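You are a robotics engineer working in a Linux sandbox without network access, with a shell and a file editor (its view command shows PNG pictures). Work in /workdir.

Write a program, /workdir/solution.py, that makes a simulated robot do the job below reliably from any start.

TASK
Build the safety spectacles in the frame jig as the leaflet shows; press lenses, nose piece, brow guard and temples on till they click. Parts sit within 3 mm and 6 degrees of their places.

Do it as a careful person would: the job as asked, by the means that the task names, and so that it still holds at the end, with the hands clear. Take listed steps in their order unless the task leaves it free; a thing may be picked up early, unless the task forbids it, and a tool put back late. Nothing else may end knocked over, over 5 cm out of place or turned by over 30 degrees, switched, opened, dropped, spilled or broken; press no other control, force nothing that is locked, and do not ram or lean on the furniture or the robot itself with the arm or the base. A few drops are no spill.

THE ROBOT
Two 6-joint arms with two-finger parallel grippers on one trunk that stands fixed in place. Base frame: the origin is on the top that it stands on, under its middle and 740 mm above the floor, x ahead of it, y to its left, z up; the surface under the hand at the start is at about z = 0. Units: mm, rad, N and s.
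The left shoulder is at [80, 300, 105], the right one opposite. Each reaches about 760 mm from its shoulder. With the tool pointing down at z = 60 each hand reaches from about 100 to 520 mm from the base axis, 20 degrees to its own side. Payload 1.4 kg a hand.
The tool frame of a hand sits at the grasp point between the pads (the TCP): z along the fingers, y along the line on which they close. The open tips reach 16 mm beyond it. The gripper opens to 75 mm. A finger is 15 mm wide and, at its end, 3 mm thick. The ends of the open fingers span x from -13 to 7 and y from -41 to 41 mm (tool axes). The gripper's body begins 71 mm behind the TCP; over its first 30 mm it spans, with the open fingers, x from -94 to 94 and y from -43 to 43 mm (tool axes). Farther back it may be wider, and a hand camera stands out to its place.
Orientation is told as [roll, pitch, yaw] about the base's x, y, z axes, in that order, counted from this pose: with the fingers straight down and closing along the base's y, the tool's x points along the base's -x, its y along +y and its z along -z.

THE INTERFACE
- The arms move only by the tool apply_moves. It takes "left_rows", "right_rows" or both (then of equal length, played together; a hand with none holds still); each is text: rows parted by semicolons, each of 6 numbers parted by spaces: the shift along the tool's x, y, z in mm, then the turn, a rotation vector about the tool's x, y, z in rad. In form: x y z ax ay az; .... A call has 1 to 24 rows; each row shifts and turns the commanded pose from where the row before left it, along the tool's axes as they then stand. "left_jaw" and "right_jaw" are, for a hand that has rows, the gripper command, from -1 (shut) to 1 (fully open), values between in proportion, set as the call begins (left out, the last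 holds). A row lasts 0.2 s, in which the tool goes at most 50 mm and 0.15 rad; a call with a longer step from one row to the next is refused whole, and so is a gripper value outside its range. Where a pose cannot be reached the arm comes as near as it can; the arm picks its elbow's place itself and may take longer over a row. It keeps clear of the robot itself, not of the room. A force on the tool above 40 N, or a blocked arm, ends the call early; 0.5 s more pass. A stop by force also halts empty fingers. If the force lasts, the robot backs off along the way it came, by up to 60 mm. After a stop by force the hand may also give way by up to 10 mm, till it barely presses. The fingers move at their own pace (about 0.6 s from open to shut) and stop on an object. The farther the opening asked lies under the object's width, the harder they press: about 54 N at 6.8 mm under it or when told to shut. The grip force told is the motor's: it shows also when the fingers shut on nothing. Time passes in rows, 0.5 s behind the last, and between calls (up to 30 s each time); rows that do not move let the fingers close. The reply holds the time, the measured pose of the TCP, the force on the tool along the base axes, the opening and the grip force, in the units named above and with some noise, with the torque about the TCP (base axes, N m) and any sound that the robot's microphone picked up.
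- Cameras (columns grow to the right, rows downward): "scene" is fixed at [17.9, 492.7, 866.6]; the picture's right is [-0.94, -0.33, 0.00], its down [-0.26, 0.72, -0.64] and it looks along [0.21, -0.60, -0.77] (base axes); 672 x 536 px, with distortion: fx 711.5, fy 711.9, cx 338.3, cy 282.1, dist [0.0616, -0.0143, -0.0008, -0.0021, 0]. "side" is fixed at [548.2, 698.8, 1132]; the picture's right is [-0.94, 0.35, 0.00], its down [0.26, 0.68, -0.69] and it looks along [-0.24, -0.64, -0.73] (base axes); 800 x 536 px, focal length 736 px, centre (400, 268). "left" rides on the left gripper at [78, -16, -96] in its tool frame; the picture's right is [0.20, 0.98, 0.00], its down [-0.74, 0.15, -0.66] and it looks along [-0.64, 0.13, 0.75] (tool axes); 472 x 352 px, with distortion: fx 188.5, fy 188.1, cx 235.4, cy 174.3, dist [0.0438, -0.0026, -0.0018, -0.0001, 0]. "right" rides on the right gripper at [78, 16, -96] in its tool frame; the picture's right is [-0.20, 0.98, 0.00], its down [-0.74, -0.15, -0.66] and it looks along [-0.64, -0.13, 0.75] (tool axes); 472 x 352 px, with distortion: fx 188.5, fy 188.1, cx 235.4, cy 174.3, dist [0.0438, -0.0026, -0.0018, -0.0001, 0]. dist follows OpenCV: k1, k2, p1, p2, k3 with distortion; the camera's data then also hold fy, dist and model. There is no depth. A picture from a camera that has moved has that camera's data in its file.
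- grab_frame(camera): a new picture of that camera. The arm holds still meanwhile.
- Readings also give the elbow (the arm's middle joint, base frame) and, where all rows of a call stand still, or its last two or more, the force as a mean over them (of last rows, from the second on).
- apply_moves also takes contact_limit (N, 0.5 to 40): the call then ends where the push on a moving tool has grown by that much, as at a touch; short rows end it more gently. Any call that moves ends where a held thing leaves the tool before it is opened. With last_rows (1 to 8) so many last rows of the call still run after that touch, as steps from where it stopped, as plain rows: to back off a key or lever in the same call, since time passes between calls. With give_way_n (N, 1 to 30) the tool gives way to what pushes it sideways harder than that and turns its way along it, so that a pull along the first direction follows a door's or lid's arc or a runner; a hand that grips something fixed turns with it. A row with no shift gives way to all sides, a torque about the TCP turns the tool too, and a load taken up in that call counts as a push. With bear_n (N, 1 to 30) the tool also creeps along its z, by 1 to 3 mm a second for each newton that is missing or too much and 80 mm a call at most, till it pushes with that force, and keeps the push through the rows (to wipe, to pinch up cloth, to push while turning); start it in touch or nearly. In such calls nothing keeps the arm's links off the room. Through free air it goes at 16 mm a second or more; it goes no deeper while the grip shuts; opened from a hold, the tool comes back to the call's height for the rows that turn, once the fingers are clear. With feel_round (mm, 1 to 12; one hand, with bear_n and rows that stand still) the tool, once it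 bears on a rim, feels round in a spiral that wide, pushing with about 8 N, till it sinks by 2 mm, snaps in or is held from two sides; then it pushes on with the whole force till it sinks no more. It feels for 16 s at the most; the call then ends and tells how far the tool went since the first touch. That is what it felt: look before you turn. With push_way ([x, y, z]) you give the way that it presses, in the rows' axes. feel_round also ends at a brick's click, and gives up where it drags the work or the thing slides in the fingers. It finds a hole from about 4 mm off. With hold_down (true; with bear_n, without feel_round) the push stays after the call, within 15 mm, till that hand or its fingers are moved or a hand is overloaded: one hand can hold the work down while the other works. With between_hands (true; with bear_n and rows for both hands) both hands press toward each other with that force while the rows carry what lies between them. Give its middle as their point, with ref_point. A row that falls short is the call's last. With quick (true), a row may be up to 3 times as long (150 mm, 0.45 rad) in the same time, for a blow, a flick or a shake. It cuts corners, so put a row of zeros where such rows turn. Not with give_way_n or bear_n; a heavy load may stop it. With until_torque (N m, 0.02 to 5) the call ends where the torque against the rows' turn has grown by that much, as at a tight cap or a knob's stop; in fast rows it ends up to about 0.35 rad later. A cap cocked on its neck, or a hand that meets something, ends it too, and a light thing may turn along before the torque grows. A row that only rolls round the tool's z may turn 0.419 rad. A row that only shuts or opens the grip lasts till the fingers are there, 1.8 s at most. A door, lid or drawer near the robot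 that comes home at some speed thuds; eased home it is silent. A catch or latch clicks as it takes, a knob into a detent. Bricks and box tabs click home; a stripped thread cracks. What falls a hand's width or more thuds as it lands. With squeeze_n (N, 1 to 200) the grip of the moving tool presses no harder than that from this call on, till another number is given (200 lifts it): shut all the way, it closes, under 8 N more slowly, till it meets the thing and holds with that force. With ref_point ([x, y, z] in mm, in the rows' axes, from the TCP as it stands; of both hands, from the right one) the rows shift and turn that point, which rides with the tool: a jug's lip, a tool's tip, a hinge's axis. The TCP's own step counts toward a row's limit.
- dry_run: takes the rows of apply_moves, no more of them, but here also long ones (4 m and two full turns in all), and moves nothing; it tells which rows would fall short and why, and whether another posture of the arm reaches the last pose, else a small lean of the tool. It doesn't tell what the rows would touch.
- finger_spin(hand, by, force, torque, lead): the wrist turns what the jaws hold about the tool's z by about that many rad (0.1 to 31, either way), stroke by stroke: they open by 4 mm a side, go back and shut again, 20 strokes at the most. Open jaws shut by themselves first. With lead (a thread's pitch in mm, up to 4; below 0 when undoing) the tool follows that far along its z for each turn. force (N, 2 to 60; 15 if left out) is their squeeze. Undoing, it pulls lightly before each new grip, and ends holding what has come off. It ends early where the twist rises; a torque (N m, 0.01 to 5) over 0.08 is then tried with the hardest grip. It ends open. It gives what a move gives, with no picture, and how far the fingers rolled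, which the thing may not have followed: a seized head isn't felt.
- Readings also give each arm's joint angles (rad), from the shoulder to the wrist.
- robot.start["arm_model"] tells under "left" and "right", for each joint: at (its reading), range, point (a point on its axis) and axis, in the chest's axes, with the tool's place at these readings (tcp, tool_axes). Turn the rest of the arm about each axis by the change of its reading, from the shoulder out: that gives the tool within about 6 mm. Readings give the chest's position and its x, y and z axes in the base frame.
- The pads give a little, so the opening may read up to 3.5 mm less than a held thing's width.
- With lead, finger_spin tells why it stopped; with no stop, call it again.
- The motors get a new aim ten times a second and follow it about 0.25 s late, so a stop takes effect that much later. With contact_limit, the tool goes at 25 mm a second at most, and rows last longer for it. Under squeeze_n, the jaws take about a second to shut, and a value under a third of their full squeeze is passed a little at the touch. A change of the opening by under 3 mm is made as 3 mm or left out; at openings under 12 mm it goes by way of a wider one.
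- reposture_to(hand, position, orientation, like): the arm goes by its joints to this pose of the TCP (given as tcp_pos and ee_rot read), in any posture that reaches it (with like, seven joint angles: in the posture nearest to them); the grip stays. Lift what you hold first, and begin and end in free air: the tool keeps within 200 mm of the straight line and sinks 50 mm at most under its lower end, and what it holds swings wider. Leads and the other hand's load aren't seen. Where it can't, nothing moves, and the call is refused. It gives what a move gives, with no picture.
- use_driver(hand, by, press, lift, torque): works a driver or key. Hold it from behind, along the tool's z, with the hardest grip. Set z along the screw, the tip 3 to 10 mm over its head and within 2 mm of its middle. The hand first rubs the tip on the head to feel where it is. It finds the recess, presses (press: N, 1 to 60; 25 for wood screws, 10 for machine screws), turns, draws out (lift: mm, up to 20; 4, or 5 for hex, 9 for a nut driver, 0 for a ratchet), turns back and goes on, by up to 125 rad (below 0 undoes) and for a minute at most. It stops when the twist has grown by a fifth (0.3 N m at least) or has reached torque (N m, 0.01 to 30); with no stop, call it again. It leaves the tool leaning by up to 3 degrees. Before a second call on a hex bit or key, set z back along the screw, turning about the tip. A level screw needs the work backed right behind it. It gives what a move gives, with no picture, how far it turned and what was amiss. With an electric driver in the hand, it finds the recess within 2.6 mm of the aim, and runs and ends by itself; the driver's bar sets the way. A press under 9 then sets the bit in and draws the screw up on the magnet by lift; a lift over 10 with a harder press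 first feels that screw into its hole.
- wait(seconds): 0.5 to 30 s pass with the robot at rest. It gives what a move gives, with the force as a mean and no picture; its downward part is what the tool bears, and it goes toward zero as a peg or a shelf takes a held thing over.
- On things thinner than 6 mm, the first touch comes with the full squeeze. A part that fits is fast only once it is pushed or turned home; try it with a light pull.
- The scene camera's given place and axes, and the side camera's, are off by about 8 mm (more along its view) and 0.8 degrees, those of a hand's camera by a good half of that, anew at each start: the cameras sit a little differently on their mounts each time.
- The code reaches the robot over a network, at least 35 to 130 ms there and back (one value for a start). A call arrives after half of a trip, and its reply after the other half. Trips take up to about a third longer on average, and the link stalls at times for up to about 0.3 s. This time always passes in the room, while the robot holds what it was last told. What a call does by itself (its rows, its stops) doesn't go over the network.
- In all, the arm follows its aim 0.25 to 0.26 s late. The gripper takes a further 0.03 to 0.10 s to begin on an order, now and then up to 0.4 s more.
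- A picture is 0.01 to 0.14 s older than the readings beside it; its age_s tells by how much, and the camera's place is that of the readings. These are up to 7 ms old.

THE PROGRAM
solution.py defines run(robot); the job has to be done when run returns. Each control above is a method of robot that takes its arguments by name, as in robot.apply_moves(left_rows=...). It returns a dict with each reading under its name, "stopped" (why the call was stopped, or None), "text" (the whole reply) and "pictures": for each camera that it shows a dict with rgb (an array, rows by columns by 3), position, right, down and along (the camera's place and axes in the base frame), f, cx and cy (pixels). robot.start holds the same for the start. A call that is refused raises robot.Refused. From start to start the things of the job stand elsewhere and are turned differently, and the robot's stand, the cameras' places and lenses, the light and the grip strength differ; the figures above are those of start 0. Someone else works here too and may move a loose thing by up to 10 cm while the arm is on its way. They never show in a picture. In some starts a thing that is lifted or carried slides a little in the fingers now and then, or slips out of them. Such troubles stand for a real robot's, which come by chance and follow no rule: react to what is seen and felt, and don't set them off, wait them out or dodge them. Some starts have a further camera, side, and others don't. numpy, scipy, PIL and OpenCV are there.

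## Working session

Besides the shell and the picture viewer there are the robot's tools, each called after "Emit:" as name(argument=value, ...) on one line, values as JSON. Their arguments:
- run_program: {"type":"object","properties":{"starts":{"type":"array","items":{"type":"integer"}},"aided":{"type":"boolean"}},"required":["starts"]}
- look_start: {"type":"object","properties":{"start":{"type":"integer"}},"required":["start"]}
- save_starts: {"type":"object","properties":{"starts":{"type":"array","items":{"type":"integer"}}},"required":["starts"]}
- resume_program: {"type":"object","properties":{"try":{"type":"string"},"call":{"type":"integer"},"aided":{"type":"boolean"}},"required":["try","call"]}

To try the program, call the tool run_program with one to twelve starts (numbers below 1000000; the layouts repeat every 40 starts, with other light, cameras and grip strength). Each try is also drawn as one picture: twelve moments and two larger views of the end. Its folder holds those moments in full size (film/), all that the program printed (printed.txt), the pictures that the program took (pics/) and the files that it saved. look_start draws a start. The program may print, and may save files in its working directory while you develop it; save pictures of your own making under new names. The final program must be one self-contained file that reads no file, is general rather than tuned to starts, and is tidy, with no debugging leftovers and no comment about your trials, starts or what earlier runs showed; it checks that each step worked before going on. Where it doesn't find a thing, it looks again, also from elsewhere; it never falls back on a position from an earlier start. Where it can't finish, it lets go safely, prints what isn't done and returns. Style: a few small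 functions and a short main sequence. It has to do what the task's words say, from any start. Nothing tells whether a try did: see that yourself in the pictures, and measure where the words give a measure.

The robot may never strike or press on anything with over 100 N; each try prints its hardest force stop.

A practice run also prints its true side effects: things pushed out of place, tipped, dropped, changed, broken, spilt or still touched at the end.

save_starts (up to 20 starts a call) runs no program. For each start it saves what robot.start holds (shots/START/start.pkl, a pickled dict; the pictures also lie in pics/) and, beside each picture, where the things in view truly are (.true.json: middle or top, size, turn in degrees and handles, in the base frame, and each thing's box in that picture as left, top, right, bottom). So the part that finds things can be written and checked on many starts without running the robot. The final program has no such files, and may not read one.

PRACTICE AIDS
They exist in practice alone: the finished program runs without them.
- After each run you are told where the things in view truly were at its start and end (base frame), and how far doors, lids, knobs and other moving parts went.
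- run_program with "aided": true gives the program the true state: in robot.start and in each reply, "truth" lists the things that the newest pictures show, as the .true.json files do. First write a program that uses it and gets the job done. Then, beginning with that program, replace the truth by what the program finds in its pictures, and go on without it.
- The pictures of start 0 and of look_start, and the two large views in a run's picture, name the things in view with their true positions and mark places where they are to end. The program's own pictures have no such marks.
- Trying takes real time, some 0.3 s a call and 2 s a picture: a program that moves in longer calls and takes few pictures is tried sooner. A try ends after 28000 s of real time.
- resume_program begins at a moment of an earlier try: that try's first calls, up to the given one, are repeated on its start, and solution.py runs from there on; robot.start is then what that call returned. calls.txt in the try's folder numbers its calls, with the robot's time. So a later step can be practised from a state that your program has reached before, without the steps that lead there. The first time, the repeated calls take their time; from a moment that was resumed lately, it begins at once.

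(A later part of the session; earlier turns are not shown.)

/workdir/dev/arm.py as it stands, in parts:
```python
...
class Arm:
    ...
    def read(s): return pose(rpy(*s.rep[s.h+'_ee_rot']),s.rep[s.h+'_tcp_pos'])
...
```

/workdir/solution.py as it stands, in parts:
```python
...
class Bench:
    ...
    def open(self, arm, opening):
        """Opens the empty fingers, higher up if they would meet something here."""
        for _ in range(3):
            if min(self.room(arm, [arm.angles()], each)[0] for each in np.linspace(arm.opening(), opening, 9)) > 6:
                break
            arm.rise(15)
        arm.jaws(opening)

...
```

```bash
cd /workdir; wc -l src/*.py; ls dev; ls runs | tail -15
```

```text
    77 src/a_geo.py
   151 src/b_shapes.py
   273 src/c_vision.py
   304 src/d_arm.py
   277 src/e_bench.py
   442 src/f_look.py
   680 src/g_job.py
  2204 total
L.py
an10.py
an8.py
an9.py
arm.py
ba.py
ba2.py
base.py
build.py
c0.pkl
c0.py
cal.pkl
cal.py
cal2.py
cal3.py
cal4.pkl
cal4.py
cal5.py
calls.py
cmp.py
col.pkl
col.py
d.py
det.py
dry.py
ed.py
ex1.py
ex10.py
ex11.py
ex12.py
ex13.py
ex14.py
ex15.py
ex16.py
ex17.py
ex18.py
ex19.py
ex2.py
ex3.py
ex4.py
ex5.py
ex6.py
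ex7.py
ex8.py
ex9.py
fake.py
fg.pkl
fg0.py
fg1.py
fg2.pkl
fg2.py
fr.pkl
fr.py
fr2.pkl
fr3.pkl
geo.py
harness.py
hd.py
ho.py
kd.pkl
kd.py
kd2.py
kin.py
lb.py
lb2.py
lb3.py
lo.py
lp.py
lt.py
mont.py
ms.py
mv.py
ng.py
nz.py
on.py
plan.py
plan2.py
plan3.py
plot.py
q.py
q2.py
resume.py
rp.py
sag.pkl
sag.py
sag2.py
sh1.pkl
sh1.py
sh2.py
sh3.pkl
sh3.py
show.py
sl.py
sn.py
stiff.py
sv.py
t1.py
t2.py
t3.py
t4.py
t5.py
t6.py
t7.py
t8.py
tr.py
tt.py
vis.py
033_start59
033_start60
033_start63
033_start64
033_start65
034_start27
034_start28
034_start29
034_start31
034_start37
034_start38
034_start54
034_start60
034_start64
034_start73
```

```bash
cd /workdir; cat src/g_job.py
```

```text
# ---------------------------------------------------------------- taking parts

def usable(bench, arm, part, place, grips, lift, slack):
    """The cost of each grip in which the arm can hold the part at a place and lift it; inf where it can't."""
    costs, widths = np.full(len(grips), np.inf), np.array([grip.width for grip in grips])
    tools = place @ np.array([grip.tool @ grip.skew for grip in grips]).reshape(-1, 4, 4)
    steep = np.flatnonzero(tools[:, 2, 2] < -0.3)
    if len(steep):
        (low, spare), (high, high_spare) = arm.solve(tools[steep]), arm.solve(shift(z=lift) @ tools[steep])
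        spare = np.minimum(spare, high_spare)
        for width in set(widths[steep][spare > 0.05]):
            alike = (widths[steep] == width) & (spare > 0.05)
            way = np.linspace(low[alike], high[alike], 3).reshape(-1, 6)
            clear = bench.room(arm, way, width + slack, part, bench.parked(arm.other)).reshape(3, -1).min(0)
            costs[steep[alike]] = np.where(clear > 0.5, 0.1 / spare[alike] + 5 / clear, np.inf)
    return costs + [grip.cost for grip in grips] + 5 * np.arccos(np.clip(-tools[:, 2, 2], -1, 1))


def seat_costs(bench, part, grips):
    place = bench.frame @ part.seat @ shift(z=min(part.entry, 2))
    costs, fine = np.full(len(grips), np.inf), [k for k, grip in enumerate(grips) if grip.cost < ROUGH]
    squared = [grips[k]._replace(skew=np.eye(4)) for k in fine]
    costs[fine] = usable(bench, bench.right, part, place, squared, part.entry + 14, 4)
    return costs


def table_costs(bench, part, place, grips):
    return usable(bench, bench.right, part, place, grips, 25, 10)


def widest(bench, arm, tool, width, part, need, stray=0):
    """The widest opening about a part that leaves the room needed, also if the hand strays by a share of the slack."""
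    for slack in (40, 28, 18, 12):
        angles = arm.solve([shift(*step * [1, 1, 0]) @ tool for step in around(stray * slack)])[0]
        if bench.room(arm, angles, width + slack, part).min() > need:
            return width + slack
    return width + 8


def close_on(arm, part, place, grip):
    held = inv(arm.tool()) @ place
    arm.jaws(0, part.squeeze)
    print("  closed", arm.robot.n, arm.side, arm.opening(), "miss", fmt(inv(held), grip.tool))  #D
    if not 0.4 * grip.width < arm.opening() < grip.width + 3:
        arm.jaws(grip.width + 14)
        arm.glide(arm.tool() @ shift(z=-25))
        raise Trouble(f"the fingers missed the {part.name}")
    squared = slid(held, -gap(held @ grip.tool @ TIPS, TIPS) * [0, 1, 0, 1, 0, 1])
    arm.load, arm.grip, arm.held, part.tried = part, Grip(grip.tool, arm.opening(), grip.cost), squared, []


def look_again(bench, part, depth):
    """Corrects a part's place from where the right hand is; its height is known within depth."""
    view, doubts = bench.right.look(), doubt([3, 3, depth], [0.7, 0.7, 2])
    fit = refit(bench, view, part, part.place, doubts)
    if fit.qualities.max() < 0.5:
        fit = max(fit, refit(bench, view, part, part.place, doubts * [2, 2, 1, 1, 1, 1], 7), key=lambda fit: fit.score)
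    if fit.qualities.max() < 0.3 or apart(fit.place, part.place)[0] > 13:
        raise Trouble(f"the {part.name} is not where it was")
    part.place = fit.place


def feel_top(arm, part, tool):
    """Corrects the height of a flat part by touching its top with the shut fingertips."""
    top, tip, opening = carry(part.place, UP * part.crown / 2) + UP * part.crown / 2, lowest_tip(tool), arm.opening()
    arm.jaws(0)
    arm.glide(arm.tool(arm.hover(shift(*top - (tool @ tip)[:3, 3]) @ tool, tip, 8)))
    found = arm.feel(tip, top[2] + 1, top[2] - 8)
    rise = arm.level(tip) + FLEX - top[2]
    print("  top", arm.robot.n, found, round(rise, 2))  #D
    arm.land(tip, top[2] + rise + 10)
    arm.jaws(opening)
    if not found:
        raise Trouble(f"the {part.name} is not to be felt")
    part.place = shift(z=rise) @ part.place


def pick(bench, part, grip):
    """Takes a part up from where it lies. At one that has fallen, the fingertips feel their way down."""
    arm, tool, part.misses = bench.right, grip.tool @ grip.skew, part.misses + 1
    flat_top = part.crown and part.shape is not GUARD and abs(part.place[2, 2]) > 0.98
    print("  pick", part.name, (tool @ TIPS)[:3, 3], "z", (part.place @ tool)[:3, 2], "y", (part.place @ tool)[:3, 1], round(grip.width, 1))  #D
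    bench.open(arm, widest(bench, arm, part.place @ tool, grip.width, part, 0.3, 0.25))
    bench.travel(arm, arm.hover(part.place @ tool, TIPS, 25))
    look_again(bench, part, 1)
    if flat_top:
        feel_top(arm, part, part.place @ tool)
    arm.nudge(arm.hover(part.place @ tool, TIPS, 11))
    look_again(bench, part, 0.1 if flat_top else 1)
    tips = part.place @ tool @ TIPS
    arm.line_up(TIPS, tips, 0.7)
    if part.handled and part.shape not in (NOSE, GUARD) and not flat_top:
        arm.feel(TIPS, tips[2, 3], tips[2, 3] - 2)
    else:
        arm.settle(TIPS, (part.place @ grip.tool @ TIPS)[2, 3])
    if arm.level(TIPS) > tips[2, 3] + 3.5:
        raise Trouble(f"the hand is held up over the {part.name}")
    place, part.handled = part.place, True
    close_on(arm, part, place, grip)
    part.place, part.misses, part.jammed = None, 0, False
    if snapped_in(bench, part, place):
        return withdraw(bench, part)
    arm.rise(25)


def let_go(bench, arm):
    part, arm.load = arm.load, None
    arm.jaws(widest(bench, arm, arm.tool(), arm.opening(), part, 3))


def put_down(bench, arm, place):
    part = arm.load
    bench.travel(arm, arm.reach(shift(z=25) @ place @ inv(arm.held)))
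    arm.glide(arm.tool(arm.hover(place @ inv(arm.held), arm.held, 8)))
    arm.feel(arm.held, place[2, 3], place[2, 3] - 10)
    part.place, part.last_at = part.settled(arm.tool() @ arm.held), place[:3, 3] * [1, 1, 0]
    let_go(bench, arm)
    arm.rise(25)


def free_places(bench, arm, part, rest):
    """Poses of a part, in a rest, on free table before an arm."""
    base, dice = np.r_[arm.pivots[0, :2], 0], bench.dice
    blocks = [box for box in bench.blocks(part) if box[1][:2].min() < 1000]
    for _ in range(300):
        point = base + carry(turn(z=dice.uniform(-50, 75) * -np.sign(base[1])), (dice.uniform(200, 400), 0, 0))
        place = shift(*point) @ turn(z=dice.uniform(0, 360)) @ rest
        if clearance(blocks, carry(place, part.shape.points[::10])) > 30:
            yield place


def set_aside(bench, arm):
    """Sets a hand's load down on free table, with the fingers over it; if possible before the right arm."""
    part, grip = arm.load, arm.grip._replace(tool=inv(arm.held))
    rest = DOWN @ arm.held
    rest = shift(z=-min(carry(rest, part.shape.points)[:, 2].min(), -18)) @ rest
    for before in (bench.right, arm):
        for place in free_places(bench, before, part, rest):
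            if usable(bench, arm, part, place, [grip], 25, 10)[0] < np.inf:
                return put_down(bench, arm, place)
    raise Trouble(f"no room to set the {part.name} down")


def leaning(grip, rest):
    """A rest, leaning a little if the fingers then come more from above, so that a part drops into it; or None."""
    tool = rest @ grip.tool
    pitch = np.degrees(np.arctan2(tool[2, 0], -tool[2, 2]))
    lean = np.sign(pitch) * np.clip(abs(pitch) - 25, 0, 30 if rest[2, 2] > 0.9 else 16)
    if abs(pitch - lean) < (36 if rest[2, 2] > 0.9 else 46) and abs(tool[2, 1]) < 0.3:
        return twist(rest, np.r_[0, 0, 0, -np.radians(lean) * tool[:3, 1]])
    return None


def stages(part, wanted):
    """The rests in which a part may be set down, each with the grips that lead on from there to a wanted one."""
    for rest in part.stages:
        yield rest, wanted
        wanted = wanted + [grip for grip in part.grips if leaning(grip, rest) is not None]


def spare_place(bench, part, grip, rest, wanted):
    """A pose on free table where the right hand can let the part drop into a rest for a wanted grip, or None."""
    options, lean = [], leaning(grip, rest)
    for place in free_places(bench, bench.right, part, rest) if lean is not None else ():
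        release = on_table(part.shape, place @ inv(rest) @ lean)
        cost = table_costs(bench, part, shift(z=1) @ release, [grip])[0]
        cost += 2 * table_costs(bench, part, place, wanted).min() if cost < np.inf else 0
        options += [(cost, release)] if cost < np.inf else []
        if len(options) > 4:
            break
    return min(options, key=lambda option: option[0])[1] if options else None


MEETING = [240, -80, 130], [360, 50, 210]  # corners of the space in which parts pass from hand to hand


def passing_costs(given, grips, need):
    """The cost of passing a part from a grip to each of some others; inf unless the hands stay so many mm apart."""
    points, radii = (np.concatenate(each) for each in zip(hand_balls(given.width), hand_balls(given.width + 12)))
    giving, rooms = (points[None], radii), np.full(len(grips), np.inf)
    tools = inv(given.tool) @ np.array([grip.tool for grip in grips]).reshape(-1, 4, 4)
    for width, (slack, back) in product({grip.width for grip in grips}, ((24, 20), (24, 0), (0, 0))):
        alike, (points, radii) = np.array([grip.width == width for grip in grips]), hand_balls(width + slack)
        room = between_bodies((carry(tools[alike] @ shift(z=-back), points), radii), giving)
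        rooms[alike] = np.minimum(rooms[alike], room)
    head_on = np.clip(-tools[:, 2, 2], 0, 1)
    return np.where(rooms > need, 40 / np.maximum(rooms, need) + 3 * head_on ** 2, np.inf)


def standoff(part, grip):
    """The step back from a grip that takes the fingers clear of the part."""
    x, _, z = carry(inv(grip.tool @ TIPS), part.shape.points).T
    return shift(z=min(z[abs(x) < 25].min(initial=0) - 12, -35))


def meeting(bench, part, giver, given, grip):
    """The giver's joint angles at which the other hand can well take the part in a grip, or None."""
    taker, dice = giver.other, bench.dice
    hands = [(arm, each.tool @ back) for arm, each in ((giver, given), (taker, grip))
             for back in (np.eye(4), standoff(part, each))]
    turns = Rotation.random(1500, random_state=dice).as_matrix()
    places = np.array([pose(axes, dice.uniform(*MEETING)) for axes in turns])
    places = places[np.argsort(-np.min([(places @ tool)[:, :3, 2] @ (np.mean(MEETING, 0) - arm.pivots[0] - 500 * UP)
                                        for arm, tool in hands], 0))[:300]]
    for enough in (0.35, 0.25, 0.2, 0.12):
        (giving, _, taking, waiting), spares = zip(*(arm.solve(places @ tool) for arm, tool in hands))
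        spare = np.min([*spares, 1.6 - giving[:, 0], 1.6 - waiting[:, 0]], 0)  # swung farther, an arm is by the mast
        best = np.argsort(-spare)[:10]
        for k in best[spare[best] > enough]:
            bare = giver.body(giving[k], given.width + 12, loaded=False)
            if (bench.room(taker, [taking[k], waiting[k]], grip.width + 24, part, bare).min() > 3
                    and bench.room(giver, [giving[k]], given.width, part, bench.parked(taker))[0] > 10):
                return giving[k]
            spare[k] = 0
        places = np.array([twist(places[k], dice.normal(0, doubt(20, 14)) * share)
                           for k in np.argsort(-spare)[:10] for share in np.linspace(0, 1.2, 15)])
        places[:, :3, 3] = np.clip(places[:, :3, 3], *MEETING)
    return None


def relays(part, wanted):
    """The grips of the left hand from which the right one can take over in a wanted grip, with the cost of that."""
    grips = [grip._replace(tool=grip.tool @ shift(z=3 * (part.shape is TEMPLE))) for grip in part.grips]
    costs = np.min([passing_costs(grip, grips, 8) for grip in wanted[::len(wanted) // 6 + 1]], 0)
    return [grip._replace(cost=grip.cost - ROUGH * (grip.cost >= ROUGH) + cost)
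            for grip, cost in zip(grips, costs) if cost < np.inf]


def next_pass(bench, part, giver, given, chain, need):
    """The other hand's grip, so many mm clear of the given one, and the giver's joint angles for it; or None.

    The chain holds the grips to choose from, for each hand in its turn; the part must be able to pass through it all.
    """
    grips, *onward = chain
    costs = passing_costs(given, grips, need) + [grip.cost + bench.dice.uniform(0, 1) for grip in grips]
    options = [grips[k] for k in np.argsort(costs) if costs[k] < np.inf]
    for grip in (4 * options)[:25] if need < 8 else options[:25 if onward else 4]:
        angles = meeting(bench, part, giver, given, grip)
        if angles is not None and (not onward or next_pass(bench, part, giver.other, grip, onward, 8)):
            return grip, angles
    return None


def passing_grip(bench, part, grips, wanted):
    """The one of some ranked grips from which the part is best passed to the left hand and back, or None."""
    onward = relays(part, wanted) if grips else []
    costs = [(passing_costs(grip, onward, 8) + [each.cost for each in onward]).min(initial=np.inf) + rank / 10
             for rank, grip in enumerate(grips[:24])]
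    options = [grips[k] for k in np.argsort(costs) if costs[k] < np.inf][:8]
    return next((grip for grip in options if next_pass(bench, part, bench.right, grip, [onward, wanted], 8)), None)


def hand_over(bench, part, giver, wanted):
    taker, chain = giver.other, [wanted] if giver is bench.left else [relays(part, wanted), wanted]
    given = giver.grip._replace(tool=inv(giver.held))
    grip, angles = next_pass(bench, part, giver, given, chain, 3) or (None, None)
    if grip is None:
        raise Trouble(f"no way to pass the {part.name} from hand to hand")
    print("  pass", taker.side, (grip.tool @ TIPS)[:3, 3], "z", grip.tool[:3, 2], "x", grip.tool[:3, 0], passing_costs(giver.grip._replace(tool=inv(giver.held)), [grip], 0.1))  #D
    bench.travel(giver, angles)
    bench.open(taker, grip.width + 24)
    bench.travel(taker, taker.reach(giver.tool() @ giver.held @ grip.tool @ standoff(part, grip)))
    for back, mm in ((14, 6), (0, 2), (0, 1.5)):
        sight_hands(bench, part, giver, mm, mm / 4)
        taker.glide(giver.tool() @ giver.held @ grip.tool @ shift(z=-back), 5)
    close_on(taker, part, giver.tool() @ giver.held, grip)
    let_go(bench, giver)
    giver.glide(giver.tool() @ standoff(part, given))
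    bench.park(giver)


def table_turn(bench, part, grip, wanted):
    """Where the part could be set down from a grip to be taken anew, or None."""
    places = (spare_place(bench, part, grip, rest, onward) for rest, onward in stages(part, wanted))
    return next((place for place in places if place is not None), None)


def askew(grips, place):
    """The steeper of some grips, held off a little and turned one way or another: the fingers square the part."""
    skews = [(TIPS @ turn(x=lean, z=spin) @ shift(z=-back) @ inv(TIPS), np.hypot(lean, spin) / 6 + back)
             for lean, spin, back in product((-14, 0, 14), (-16, 0, 16), (1.5, 3))]
    return [grip._replace(skew=skew, cost=grip.cost + cost)
            for grip in grips if (place @ grip.tool)[2, 2] < -0.8 for skew, cost in skews]
< truncated lines 286-323 >
...rt.grips)).sum() * bench.dice.uniform(1, 2)

    inmost = min(((grip.tool @ TIPS)[:3, 3] for grip in part.grips), key=lambda spot: norm(spot - part.shape.middle))
    top = inv(part.place) @ shift(*carry(part.place, inmost) + UP)
    touches = [Grip(top @ turn(z=yaw) @ turn(x=roll, y=pitch) @ DOWN @ inv(TIPS), 0, 0)
               for yaw, roll, pitch in product(range(0, 360, 15), (-25, 0, 25), range(-45, 50, 15))]
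    costs = usable(bench, bench.right, part, part.place, touches, 25, 0)
    touches = [touches[k] for k in np.argsort(costs)[:30] if costs[k] < np.inf]
    ways = [carry(turn(z=yaw), (length, 0, 0)) for yaw, length in product(range(0, 360, 30), (35, 70))] * bool(touches)
    ways = [way for way in ways if is_free(way)]
    print("  drag options", np.isfinite(costs).sum(), len(ways))  #D
    for way in sorted(ways, key=grips_after, reverse=True):
        costs = sum(usable(bench, bench.right, part, place, touches, 25, 0) for place in along(way))
        if costs.min() < np.inf:
            return touches[np.argmin(costs)].tool, way
    return None


def drag_out(bench, part):
    """Drags a part away from where it can't be gripped."""
    arm, (touch, way) = bench.right, drag_plan(bench, part) or (None, None)
    if touch is None:
        raise Trouble(f"no way to grip the {part.name}")
    print("  drag", way, (part.place @ touch)[:3, 2])  #D
    arm.jaws(0)
    bench.travel(arm, arm.hover(part.place @ touch, TIPS, 20))
    look_again(bench, part, 1)
    arm.nudge(arm.hover(part.place @ touch, TIPS, 14))
    tips, part.handled = part.place @ touch @ TIPS, True
    arm.line_up(TIPS, tips, 1)
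    arm.feel(TIPS, tips[2, 3] + 6, tips[2, 3] - 4)
    stroke = [shift(*way * share - 8 * UP) @ arm.tool() for share in np.linspace(0, 1.1, 16)]
    arm.play(arm.solve(stroke, arm.angles())[0])
    part.place = shift(*(arm.tool() @ TIPS - tips)[:2, 3]) @ part.place
    arm.rise(25)


def snapped_in(bench, part, place):
    return bench.right.clicks > 0 and apart(place, bench.frame @ part.seat)[0] < 8


def lies_on_seat(bench, part):
    """Whether a loose part lies on its seat so that it need not be gripped; a temple is pressed home in the grip."""
    step = gap(part.place, bench.frame @ part.seat @ shift(z=2 * part.clicks))
    near = norm(step[:2]) < 2.5 and abs(step[2]) < 3.5 and norm(step[3:5]) < 0.16 and abs(step[5]) < 0.07
    return snapped_in(bench, part, part.place) or near and not (part.jammed or part.shape is TEMPLE)


def take_up(bench, part, wanted):
    """Finds a loose part and picks it up, unless it lies on its seat."""
    locate(bench, part)
    part.place = socket_down(bench, part) if part.shape is NOSE else part.place
    part.fitted, part.lost = lies_on_seat(bench, part), False
    if part.fitted:
        part.place, bench.right.grip = bench.frame @ part.seat, wanted[0]
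    elif grip := first_grip(bench, part, wanted):
        pick(bench, part, grip)
    else:
        drag_out(bench, part)


def fetch(bench, part):
    """Gets the part onto its seat, or into the right hand in a grip that suits its seat."""
    right, at_seat = bench.right, seat_costs(bench, part, part.grips)
    wanted = [part.grips[k]._replace(cost=at_seat[k]) for k in np.argsort(at_seat) if at_seat[k] < at_seat.min() + 2.5]
    for _ in range(10 * bool(wanted)):
        if part.fitted or right.load and seat_costs(bench, part, [right.grip])[0] < np.inf:
            return
        if bench.left.load:
            hand_over(bench, part, bench.left, wanted)
        elif not right.load:
            take_up(bench, part, wanted)
        elif (place := table_turn(bench, part, right.grip._replace(tool=inv(right.held)), wanted)) is not None:
            put_down(bench, right, place)
        else:
            hand_over(bench, part, right, wanted)
    raise Trouble(f"no grip on the {part.name} that suits its seat")


# ---------------------------------------------------------------- fitting parts

def offset(bench, part):
    """How far the held part is beside its seat, and how high its feet are over it."""
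    local = inv(bench.frame @ part.seat) @ bench.right.tool() @ bench.right.held
    return local[:2, 3], carry(local, part.feet)[:, 2]


def likeliest(bench, part):
    """Where the way into the seat most likely is, after landings that missed it. Pictures tell least along the pads."""
    spots = np.array(list(product(np.linspace(-3.2, 3.2, 33), repeat=2)))
    closing = (inv(bench.frame) @ bench.right.tool())[:2, 1]
    chance = (1.2 + (spots ** 2).sum(1) + 2 * (spots @ closing) ** 2) ** -2
    for miss in part.tried:
        chance *= 1 - 0.8 * np.exp(-1.5 * ((spots - miss) ** 2).sum(1))
    return spots[np.argmax(chance)]


def land_at(bench, part, aim, inward, depth=7):
    """Lowers the held part at a spot beside its seat. Tells whether something has held it up within a depth."""
    arm, clear = bench.right, UP + bench.frame[:3, :3] @ inward
    spot = part.seat @ shift(*aim, part.entry)
    height = (10 if part.crown else 7) + 6 * (apart(arm.tool() @ arm.held, bench.frame @ spot)[1] > 6)
    arm.nudge(arm.hover(bench.frame @ spot @ shift(*inward) @ inv(arm.held), arm.held, height), clear=clear)
    for within in (0.6, 0.35):
        sight_work(bench)
        goal = bench.frame @ spot
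        arm.line_up(arm.held, goal, within, clear)
    held_up = arm.feel(arm.held, goal[2, 3] - 1, goal[2, 3] - depth)
    state(bench, part, f"landed {aim}")  #D
    return held_up


def sight_work(bench, touching=False):
    view = bench.right.look()
    sight_frame(bench, view)
    sight_load(bench, view, touching)


def sunk(bench, part):
    return part.entry - offset(bench, part)[1].max()


def back_up(bench, part):
    if sunk(bench, part) > 5:
        bench.right.rise(sunk(bench, part) + 7, 4)
    else:
        bench.right.land(bench.right.held, (bench.frame @ part.seat)[2, 3] + part.entry + 8)


def feel_peg(bench, part):
    """Learns how deep a part sits in the fingers by setting it down on its short peg, well beside the hole."""
    for _ in range(2):
        held_up = land_at(bench, part, (3.5 if part.shape is NOSE else 7, 0), np.zeros(3), 11)
        sight_work(bench, held_up)
        back_up(bench, part)
        if held_up:
            return
    raise Trouble(f"the peg of the {part.name} is not to be felt")


def landings(bench, part):
    """Lowers the held part onto its peg or rim again and again, and yields whenever it has gone on."""
    arm = bench.right
    inward = np.array([-np.sign(part.seat[0, 3]), 0, 0]) * part.clicks  # away from the hinge's tongue or the shield
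    above = part.seat @ shift(*8 * inward + UP * (part.entry + 18))
    bench.travel(arm, arm.reach(bench.frame @ above @ inv(arm.held)))
    if part.shape is NOSE:  # it is still squeezed out of shape
        sight_frame(bench, arm.look())
    else:
        sight_work(bench)
    if part.crown and part.sink:
        feel_peg(bench, part)
    for _ in range(12):
        held_up = land_at(bench, part, likeliest(bench, part), inward)
        sight_work(bench, held_up and -7 < sunk(bench, part) < (part.sink or 4))
        beside, depth = offset(bench, part)[0], sunk(bench, part)
        if held_up and depth < -6:
            raise Trouble(f"the {part.name} is held up over its seat")
        if norm(beside) < 4.2 and depth > part.sink if part.sink else held_up and norm(beside) < 2 and depth > -1.5:
            yield
        elif part.sink:
            part.tried.append(beside)
        back_up(bench, part)
    raise Trouble(f"the {part.name} does not find its seat")


def press(bench, part, rider):
    """Presses harder and harder till the part clicks, and once more. Tells whether it has stayed in."""
    arm, start = bench.right, bench.right.angles()
    for force in (7, 13, 18, 22, 26, 30, 34):
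        clicked = arm.clicks > 0
        arm.push(start, rider, force)
        state(bench, part, force, rider)  #D
        if clicked or (arm.tool(start) @ rider - arm.tool() @ rider)[2, 3] > 16:
            break
    arm.push(start, rider, 2)
    return arm.clicks > 0


def press_crown(bench, part):
    """Presses a part that lies in its seat with the shut fingertips, turned as they held it."""
    arm, grip = bench.right, bench.right.grip
    tip = lowest_tip(part.place @ grip.tool)
    crown = part.seat @ pose(grip.tool[:3, :3], (0, 1.5, part.crown + 2))
    arm.jaws(0)
    above = arm.hover(bench.frame @ crown @ inv(tip), tip, 10)
    if apart(arm.tool(), arm.tool(above))[0] > 50:
        bench.travel(arm, arm.hover(bench.frame @ crown @ inv(tip), tip, 25))
    arm.glide(arm.tool(above))
    sight_frame(bench, arm.look())
    goal = bench.frame @ crown
    arm.line_up(tip, goal, 0.6)
    clicked = arm.feel(tip, goal[2, 3] + 1, goal[2, 3] - 6) and press(bench, part, tip)
    arm.rise(20)
    return clicked


def slide_down(bench, part):
    """Takes a part down the hinge's tongue. Tells whether it is home."""
    arm = bench.right
    arm.glide(bench.frame @ part.seat @ shift(z=-1) @ inv(arm.held), 2.5)
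    state(bench, part, "down")  #D
    if part.clicks:
        return press(bench, part, arm.held)
    arm.feel(arm.held, arm.level(arm.held) - 2, (bench.frame @ part.seat)[2, 3] - 5)
    sight_work(bench)
    return abs(offset(bench, part)[1].max()) < 3


def square_up(bench, part):
    """Pinches the nose piece, which has play on its peg, again and again till it stays square when it is let go."""
    arm, opening = bench.right, bench.right.opening()
    for _ in range(4):
        fit = refit(bench, arm.look(), part, part.place @ shift(z=2), doubt(1.5, [1, 1, 5]))
        if FORCE and not _: fit.quality, fit.place = 1, fit.place @ turn(z=20)  #D
        if fit.quality < 0.6 or abs(gap(fit.place, part.place)[5]) < 0.05:
            return
        arm.jaws(0, part.squeeze)
        arm.jaws(opening)


def withdraw(bench, part):
    """Lets go of a part in its seat and draws the fingers off, watching that the frame does not come along."""
    arm = bench.right
    let_go(bench, arm)
    part.place, part.fitted, start = bench.frame @ part.seat, True, arm.tool()
    if part.shape is NOSE and arm.clicks < 1:
        square_up(bench, part)
    for _ in range(3):
        with suppress(Trouble):
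            arm.glide(shift(z=4) @ start @ shift(z=-18), 6)
            return sight_frame(bench, arm.look())
        arm.glide(start, 4)
        arm.glide(shift(*bench.frame[:3, 0] * np.sign((inv(bench.frame) @ start)[0, 3]) * 8) @ start, 4)
        start = arm.tool()
    raise Trouble("the frame is not in its place")


def place_on_seat(bench, part):
    for _ in landings(bench, part):
        if part.crown or slide_down(bench, part):
            return withdraw(bench, part)


def mount(bench, part):
    """Puts a part on its seat and checks that it is home: it has clicked, or for a shield, it is seen there."""
    arm = bench.right
    fetch(bench, part)
    if arm.load:
        place_on_seat(bench, part)
    for _ in range(2):
        if part.crown and arm.clicks < 1:
            press_crown(bench, part)
    if not (arm.clicks > 0 if part.clicks else seen_home(bench, part)):
        part.fitted, part.jammed, part.last_at = False, part.clicks, part.middle() * [1, 1, 0]
        raise Trouble(f"the {part.name} is not home")
    print("FITTED", part.name, bench.robot.n)  #D


# ---------------------------------------------------------------- the job

TRIES = 8


def learn_hands(bench):
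    """Lifts the hands clear and finds where their cameras sit."""
    for arm in (bench.right, bench.left):
        arm.glide(shift(z=50) @ arm.tool() @ turn(y=-12), 30)
        for _ in range(4):
            if find_eye(arm):
                break
            arm.glide(shift(x=-30, z=10) @ arm.tool() @ turn(y=-8, z=20), 30)
    bench.park(bench.left)


def learn_right_arm(bench):
    find_frame(bench)
    calibrate(bench, bench.right, 5, 175)
    feel_eye(bench)
    calibrate(bench, bench.right, 8, 175)


def survey(bench):
    """Finds all parts, those on boards from close by, the tallest first."""
    search(bench, bench.parts[::-1])
    bench.unseen = []
    first, second = bench.parts[6:]  # the temples are alike, and the nearer one is in the way of the other
    first.place, second.place = sorted((first.place, second.place), key=lambda place: place[0, 3])
    for part in bench.parts[6:] + bench.parts[4:6] + bench.parts[1::-1]:
        locate(bench, part)


def learn_left_arm(bench):
    bench.park(bench.right)
    calibrate(bench, bench.left, 5, 230)
    bench.park(bench.left)


def back_off(bench):
    """Takes the hands off whatever they were at, first letting go of what has snapped in or hangs by an end."""
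    for arm in (bench.left, bench.right):
        with suppress(Trouble):
            if arm.load and snapped_in(bench, arm.load, arm.tool() @ arm.held):
                withdraw(bench, arm.load)
            if not arm.load and arm.pinches():
                arm.jaws(arm.opening() + 14)
            if arm.tool()[2, 3] < 110:
                arm.rise(20)
            elif not arm.load and (bench.room(arm, [arm.angles()], arm.opening())[0] < 5
                                   or apart(arm.tool(), arm.other.tool())[0] < 120):
                arm.jaws(max(arm.opening(), 35))
                arm.glide(arm.tool() @ shift(z=-35))
    with suppress(Trouble):
        if bench.frame is not None and not bench.left.load:
            bench.park(bench.left)


def clear_hands(bench):
    """Sets down whatever the hands still hold and takes them away from the work."""
    for arm in sorted((bench.left, bench.right), key=lambda arm: bool(arm.load)):
        for _ in range(3):
            with suppress(Trouble):
                if arm.load:
                    set_aside(bench, arm)
                bench.park(arm)
                break
            back_off(bench)


def insist(bench, step, *arguments):
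    """Does a step. After a trouble it backs off and does it again, every third time with empty hands."""
    for attempt in range(1, TRIES + 1):
        try:
            return step(bench, *arguments)
        except Trouble as trouble:
            print(f"Trouble {bench.robot.n}: {trouble}.")  #D
            if bench.robot.n > LIMIT: raise  #D
            print(f"Setback: {trouble}.")
            back_off(bench)
            if attempt == TRIES:
                raise
            if attempt % 3 == 0:
                clear_hands(bench)


def run(robot):
    bench = Bench(robot)
    to_do = list(bench.parts)
    with suppress(Trouble):
        for step in (learn_hands, learn_right_arm, survey, learn_left_arm):
            insist(bench, step)
        while to_do:
            checkpoint(bench, to_do[0])  #D
            bench.right.clicks = 0
            insist(bench, mount, to_do[0])
            to_do.pop(0)
    clear_hands(bench)
    print("Not done: " + ", ".join(part.name for part in to_do) if to_do else "Done: all parts are home.")
```

```bash
cd /workdir; cat dev/ex19.py dev/on.py dev/harness.py dev/build.py; sed -n 286,325p src/g_job.py
```

```text
FORCE=True
# go on with the next part after a failure
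TRIES=5
def main(robot):
    b=Bench(robot); bad=[]
    for step in (learn_hands, learn_right_arm, survey, learn_left_arm): insist(b,step)
    for p in b.parts:
        checkpoint(b,p); b.right.clicks=0
        try: insist(b,mount,p)
        except Trouble: bad.append(p.name); clear_hands(b)
        if robot.n>LIMIT or len(bad)>2: break
    clear_hands(b); print('Not done' if bad else 'Done',bad)
import pickle, time, traceback
np.set_printoptions(precision=2,suppress=True,linewidth=170)
LOG=[]; DEG=np.array([1,1,1,57.3,57.3,57.3])
class Rec:
    def __init__(s,robot): s._r=robot; s.start=robot.start; s.Refused=robot.Refused; s.truth={}; s.n=0; s.see(robot.start)
    def see(s,rep):
        for t in rep.get('truth') or []: s.truth[t['name']+(str(round(t['centre'][0]/30)) if t['name'] in('click temple',) else '')]=t
    def __getattr__(s,k):
        def call(**kw):
            rep=getattr(s._r,k)(**kw); s.see(rep); s.n+=1; s.last=rep
            LOG.append(dict(kind=k,n=s.n,kw=kw,rep=rep)); return rep
        return call
def note(tag,**kw): LOG.append(dict(kind='note',tag=tag,**kw))
def fmt(T,ref=np.eye(4)): return gap(inv(ref)@T,np.eye(4))*[1,1,1,57.3,57.3,57.3]
def snap(b,views,part,place,tag=''):
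    note('snap',views=[dict(camera=v.camera,rgb=v.rgb.clip(0,255).astype(np.uint8),f=v.focal[0],fy=v.focal[1],cx=v.centre[0],cy=v.centre[1],dist=v.lens) for v in views],n=b.robot.n,part=part and part.name,place=place,frame=b.frame,
         hands=[(a.opening(),a.tool()) for a in (b.right,b.left)],label=tag)
def state(b,part,tag,rider=None):
    R=b.right; rider=R.held if rider is None else rider; print('    ',tag,b.robot.n,fmt(R.tool()@rider,b.frame@part.seat)[:3 if rider is not R.held else 6],'F',R.reply['right_wrist_force'],'w',R.opening())
_run=globals().get('run')
def run(robot):
    r=Rec(robot); LOG.append(dict(kind='start',rep=robot.start)); t=time.process_time()
    try: globals().get('main',_run)(r)
    except Exception: print(traceback.format_exc()[-1500:])
    finally: pickle.dump(LOG,open('log.pkl','wb')); print('cpu %.0f s, %d pics'%(time.process_time()-t,sum(e['kind']=='grab_frame' for e in LOG)),r.n,'calls, fitted',sum(x.startswith('FITTED') for x in DBG)); open('dbg.txt','w').write(''.join(DBG))
ARMKEYS='pivots axes home bias base lags eye aim clicks held'.split()
def checkpoint(b,part):
    print('==',part.name,'call',b.robot.n,'t',b.right.reply['time_s'])
    note('state',n=b.robot.n,part=part.name,state=pickle.dumps(dict(arms=[{k:getattr(a,k) for k in ARMKEYS}|dict(load=a.load and a.load.name,grip=a.grip and tuple(a.grip),zero=a.zero) for a in(b.right,b.left)],frame=b.frame,
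        parts=[(p.place,p.fitted,p.handled) for p in b.parts],stands={p.name:s for p,s in b.stands.items()},pics={c:{k:v for k,v in p.items() if k!='rgb'} for c,p in b.robot.start['pictures'].items()})))
def restore(robot,blob):
    S=pickle.loads(blob); robot.start=dict(robot.start,pictures=S['pics']); b=Bench(robot); P={p.name:p for p in b.parts}
    for a,s in zip((b.right,b.left),S['arms']): a.__dict__.update(s); a.load=P.get(a.load); a.grip=a.grip and Grip(*a.grip)
    for p,s in zip(b.parts,S['parts']): p.place,p.fitted,p.handled=s
    b.frame=S['frame']; b.stands={P[k]:v for k,v in S['stands'].items()}; b.unseen=[]; return b
import builtins, io
DBG=[]; MAXT=9
def print(*a,**k):
    o=io.StringIO(); builtins.print(*a,file=o); t=o.getvalue(); DBG.append(t)
    if t.startswith(('Troub','Traceb','cpu','Not done','Done')) or FAKE: builtins.print(t,end='')
    if t.startswith('TROUBLE') and sum(x.startswith('TROUBLE') for x in DBG)>=MAXT: raise RuntimeError('too many troubles')
FAKE=False
LIMIT=1300
FORCE=False
import sys,glob,re
src=''.join(open(f).read() for f in sorted(glob.glob('src/*.py')))
if sys.argv[1:]==['final']:
    src='\n'.join(l for l in src.split('\n') if not l.endswith('#D'))
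else:
    src+='\n'+open('dev/harness.py').read()+''.join(open(f'dev/{a}.py').read() for a in sys.argv[1:])
open('solution.py','w').write(src)


def ranked(bench, part, grips, costs):
    """The usable grips, best first. After picks that failed, chance has a say."""
    costs = costs + bench.dice.uniform(0, 3 * part.misses, len(costs))
    return [grips[k] for k in np.argsort(costs) if costs[k] < np.inf]


def first_grip(bench, part, wanted):
    """The best grip on the part as it lies: one that suits its seat, else one that leads to a wanted one, or None."""
    square = [grip for grip in part.grips if grip.cost < DIAGONAL]
    for grips in (square, askew(square, part.place), part.grips, askew(part.grips, part.place)):
        costs = table_costs(bench, part, part.place, grips)
        later = seat_costs(bench, part, grips)
        print(part.name, "grips", len(grips), np.isfinite(later).sum(), np.isfinite(costs).sum(), "best", (costs / 2 + later).min(initial=99))  #D
        for grip in ranked(bench, part, grips, costs / 2 + later):
            return grip
        grips = ranked(bench, part, grips, costs)
        for rest, onward in stages(part, wanted):
            able = [grip for grip in grips if leaning(grip, rest) is not None]
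            for grip in sorted(able, key=lambda grip: (leaning(grip, rest) @ grip.tool)[2, 2] > -0.8)[:8]:
                if spare_place(bench, part, grip, rest, onward) is not None:
                    return grip
        if grip := passing_grip(bench, part, grips, wanted):
            return grip
    return None


def drag_plan(bench, part):
    """How the shut fingertips could touch a part and drag it to where it can be gripped in more ways; or None."""
    def along(way):
        return [shift(*way * share) @ part.place for share in (1, 0.6, 0.3, 0)]

    def is_free(way):
        return clearance(bench.blocks(part), carry(np.array(along(way)[:3]), part.shape.points) + 3 * UP).min() > 0

    def grips_after(way):
        return np.isfinite(table_costs(bench, part, along(way)[0], part.grips)).sum() * bench.dice.uniform(1, 2)

    inmost = min(((grip.tool @ TIPS)[:3, 3] for grip in part.grips), key=lambda spot: norm(spot - part.shape.middle))
```

```bash
cd /workdir; cp -r src /tmp/src_ctx15; python dev/build.py on ex19; python -c "import ast;ast.parse(open('solution.py').read())"; python -m pyflakes solution.py 2>/dev/null | head; wc -l solution.py
```

```text
2261 solution.py
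```

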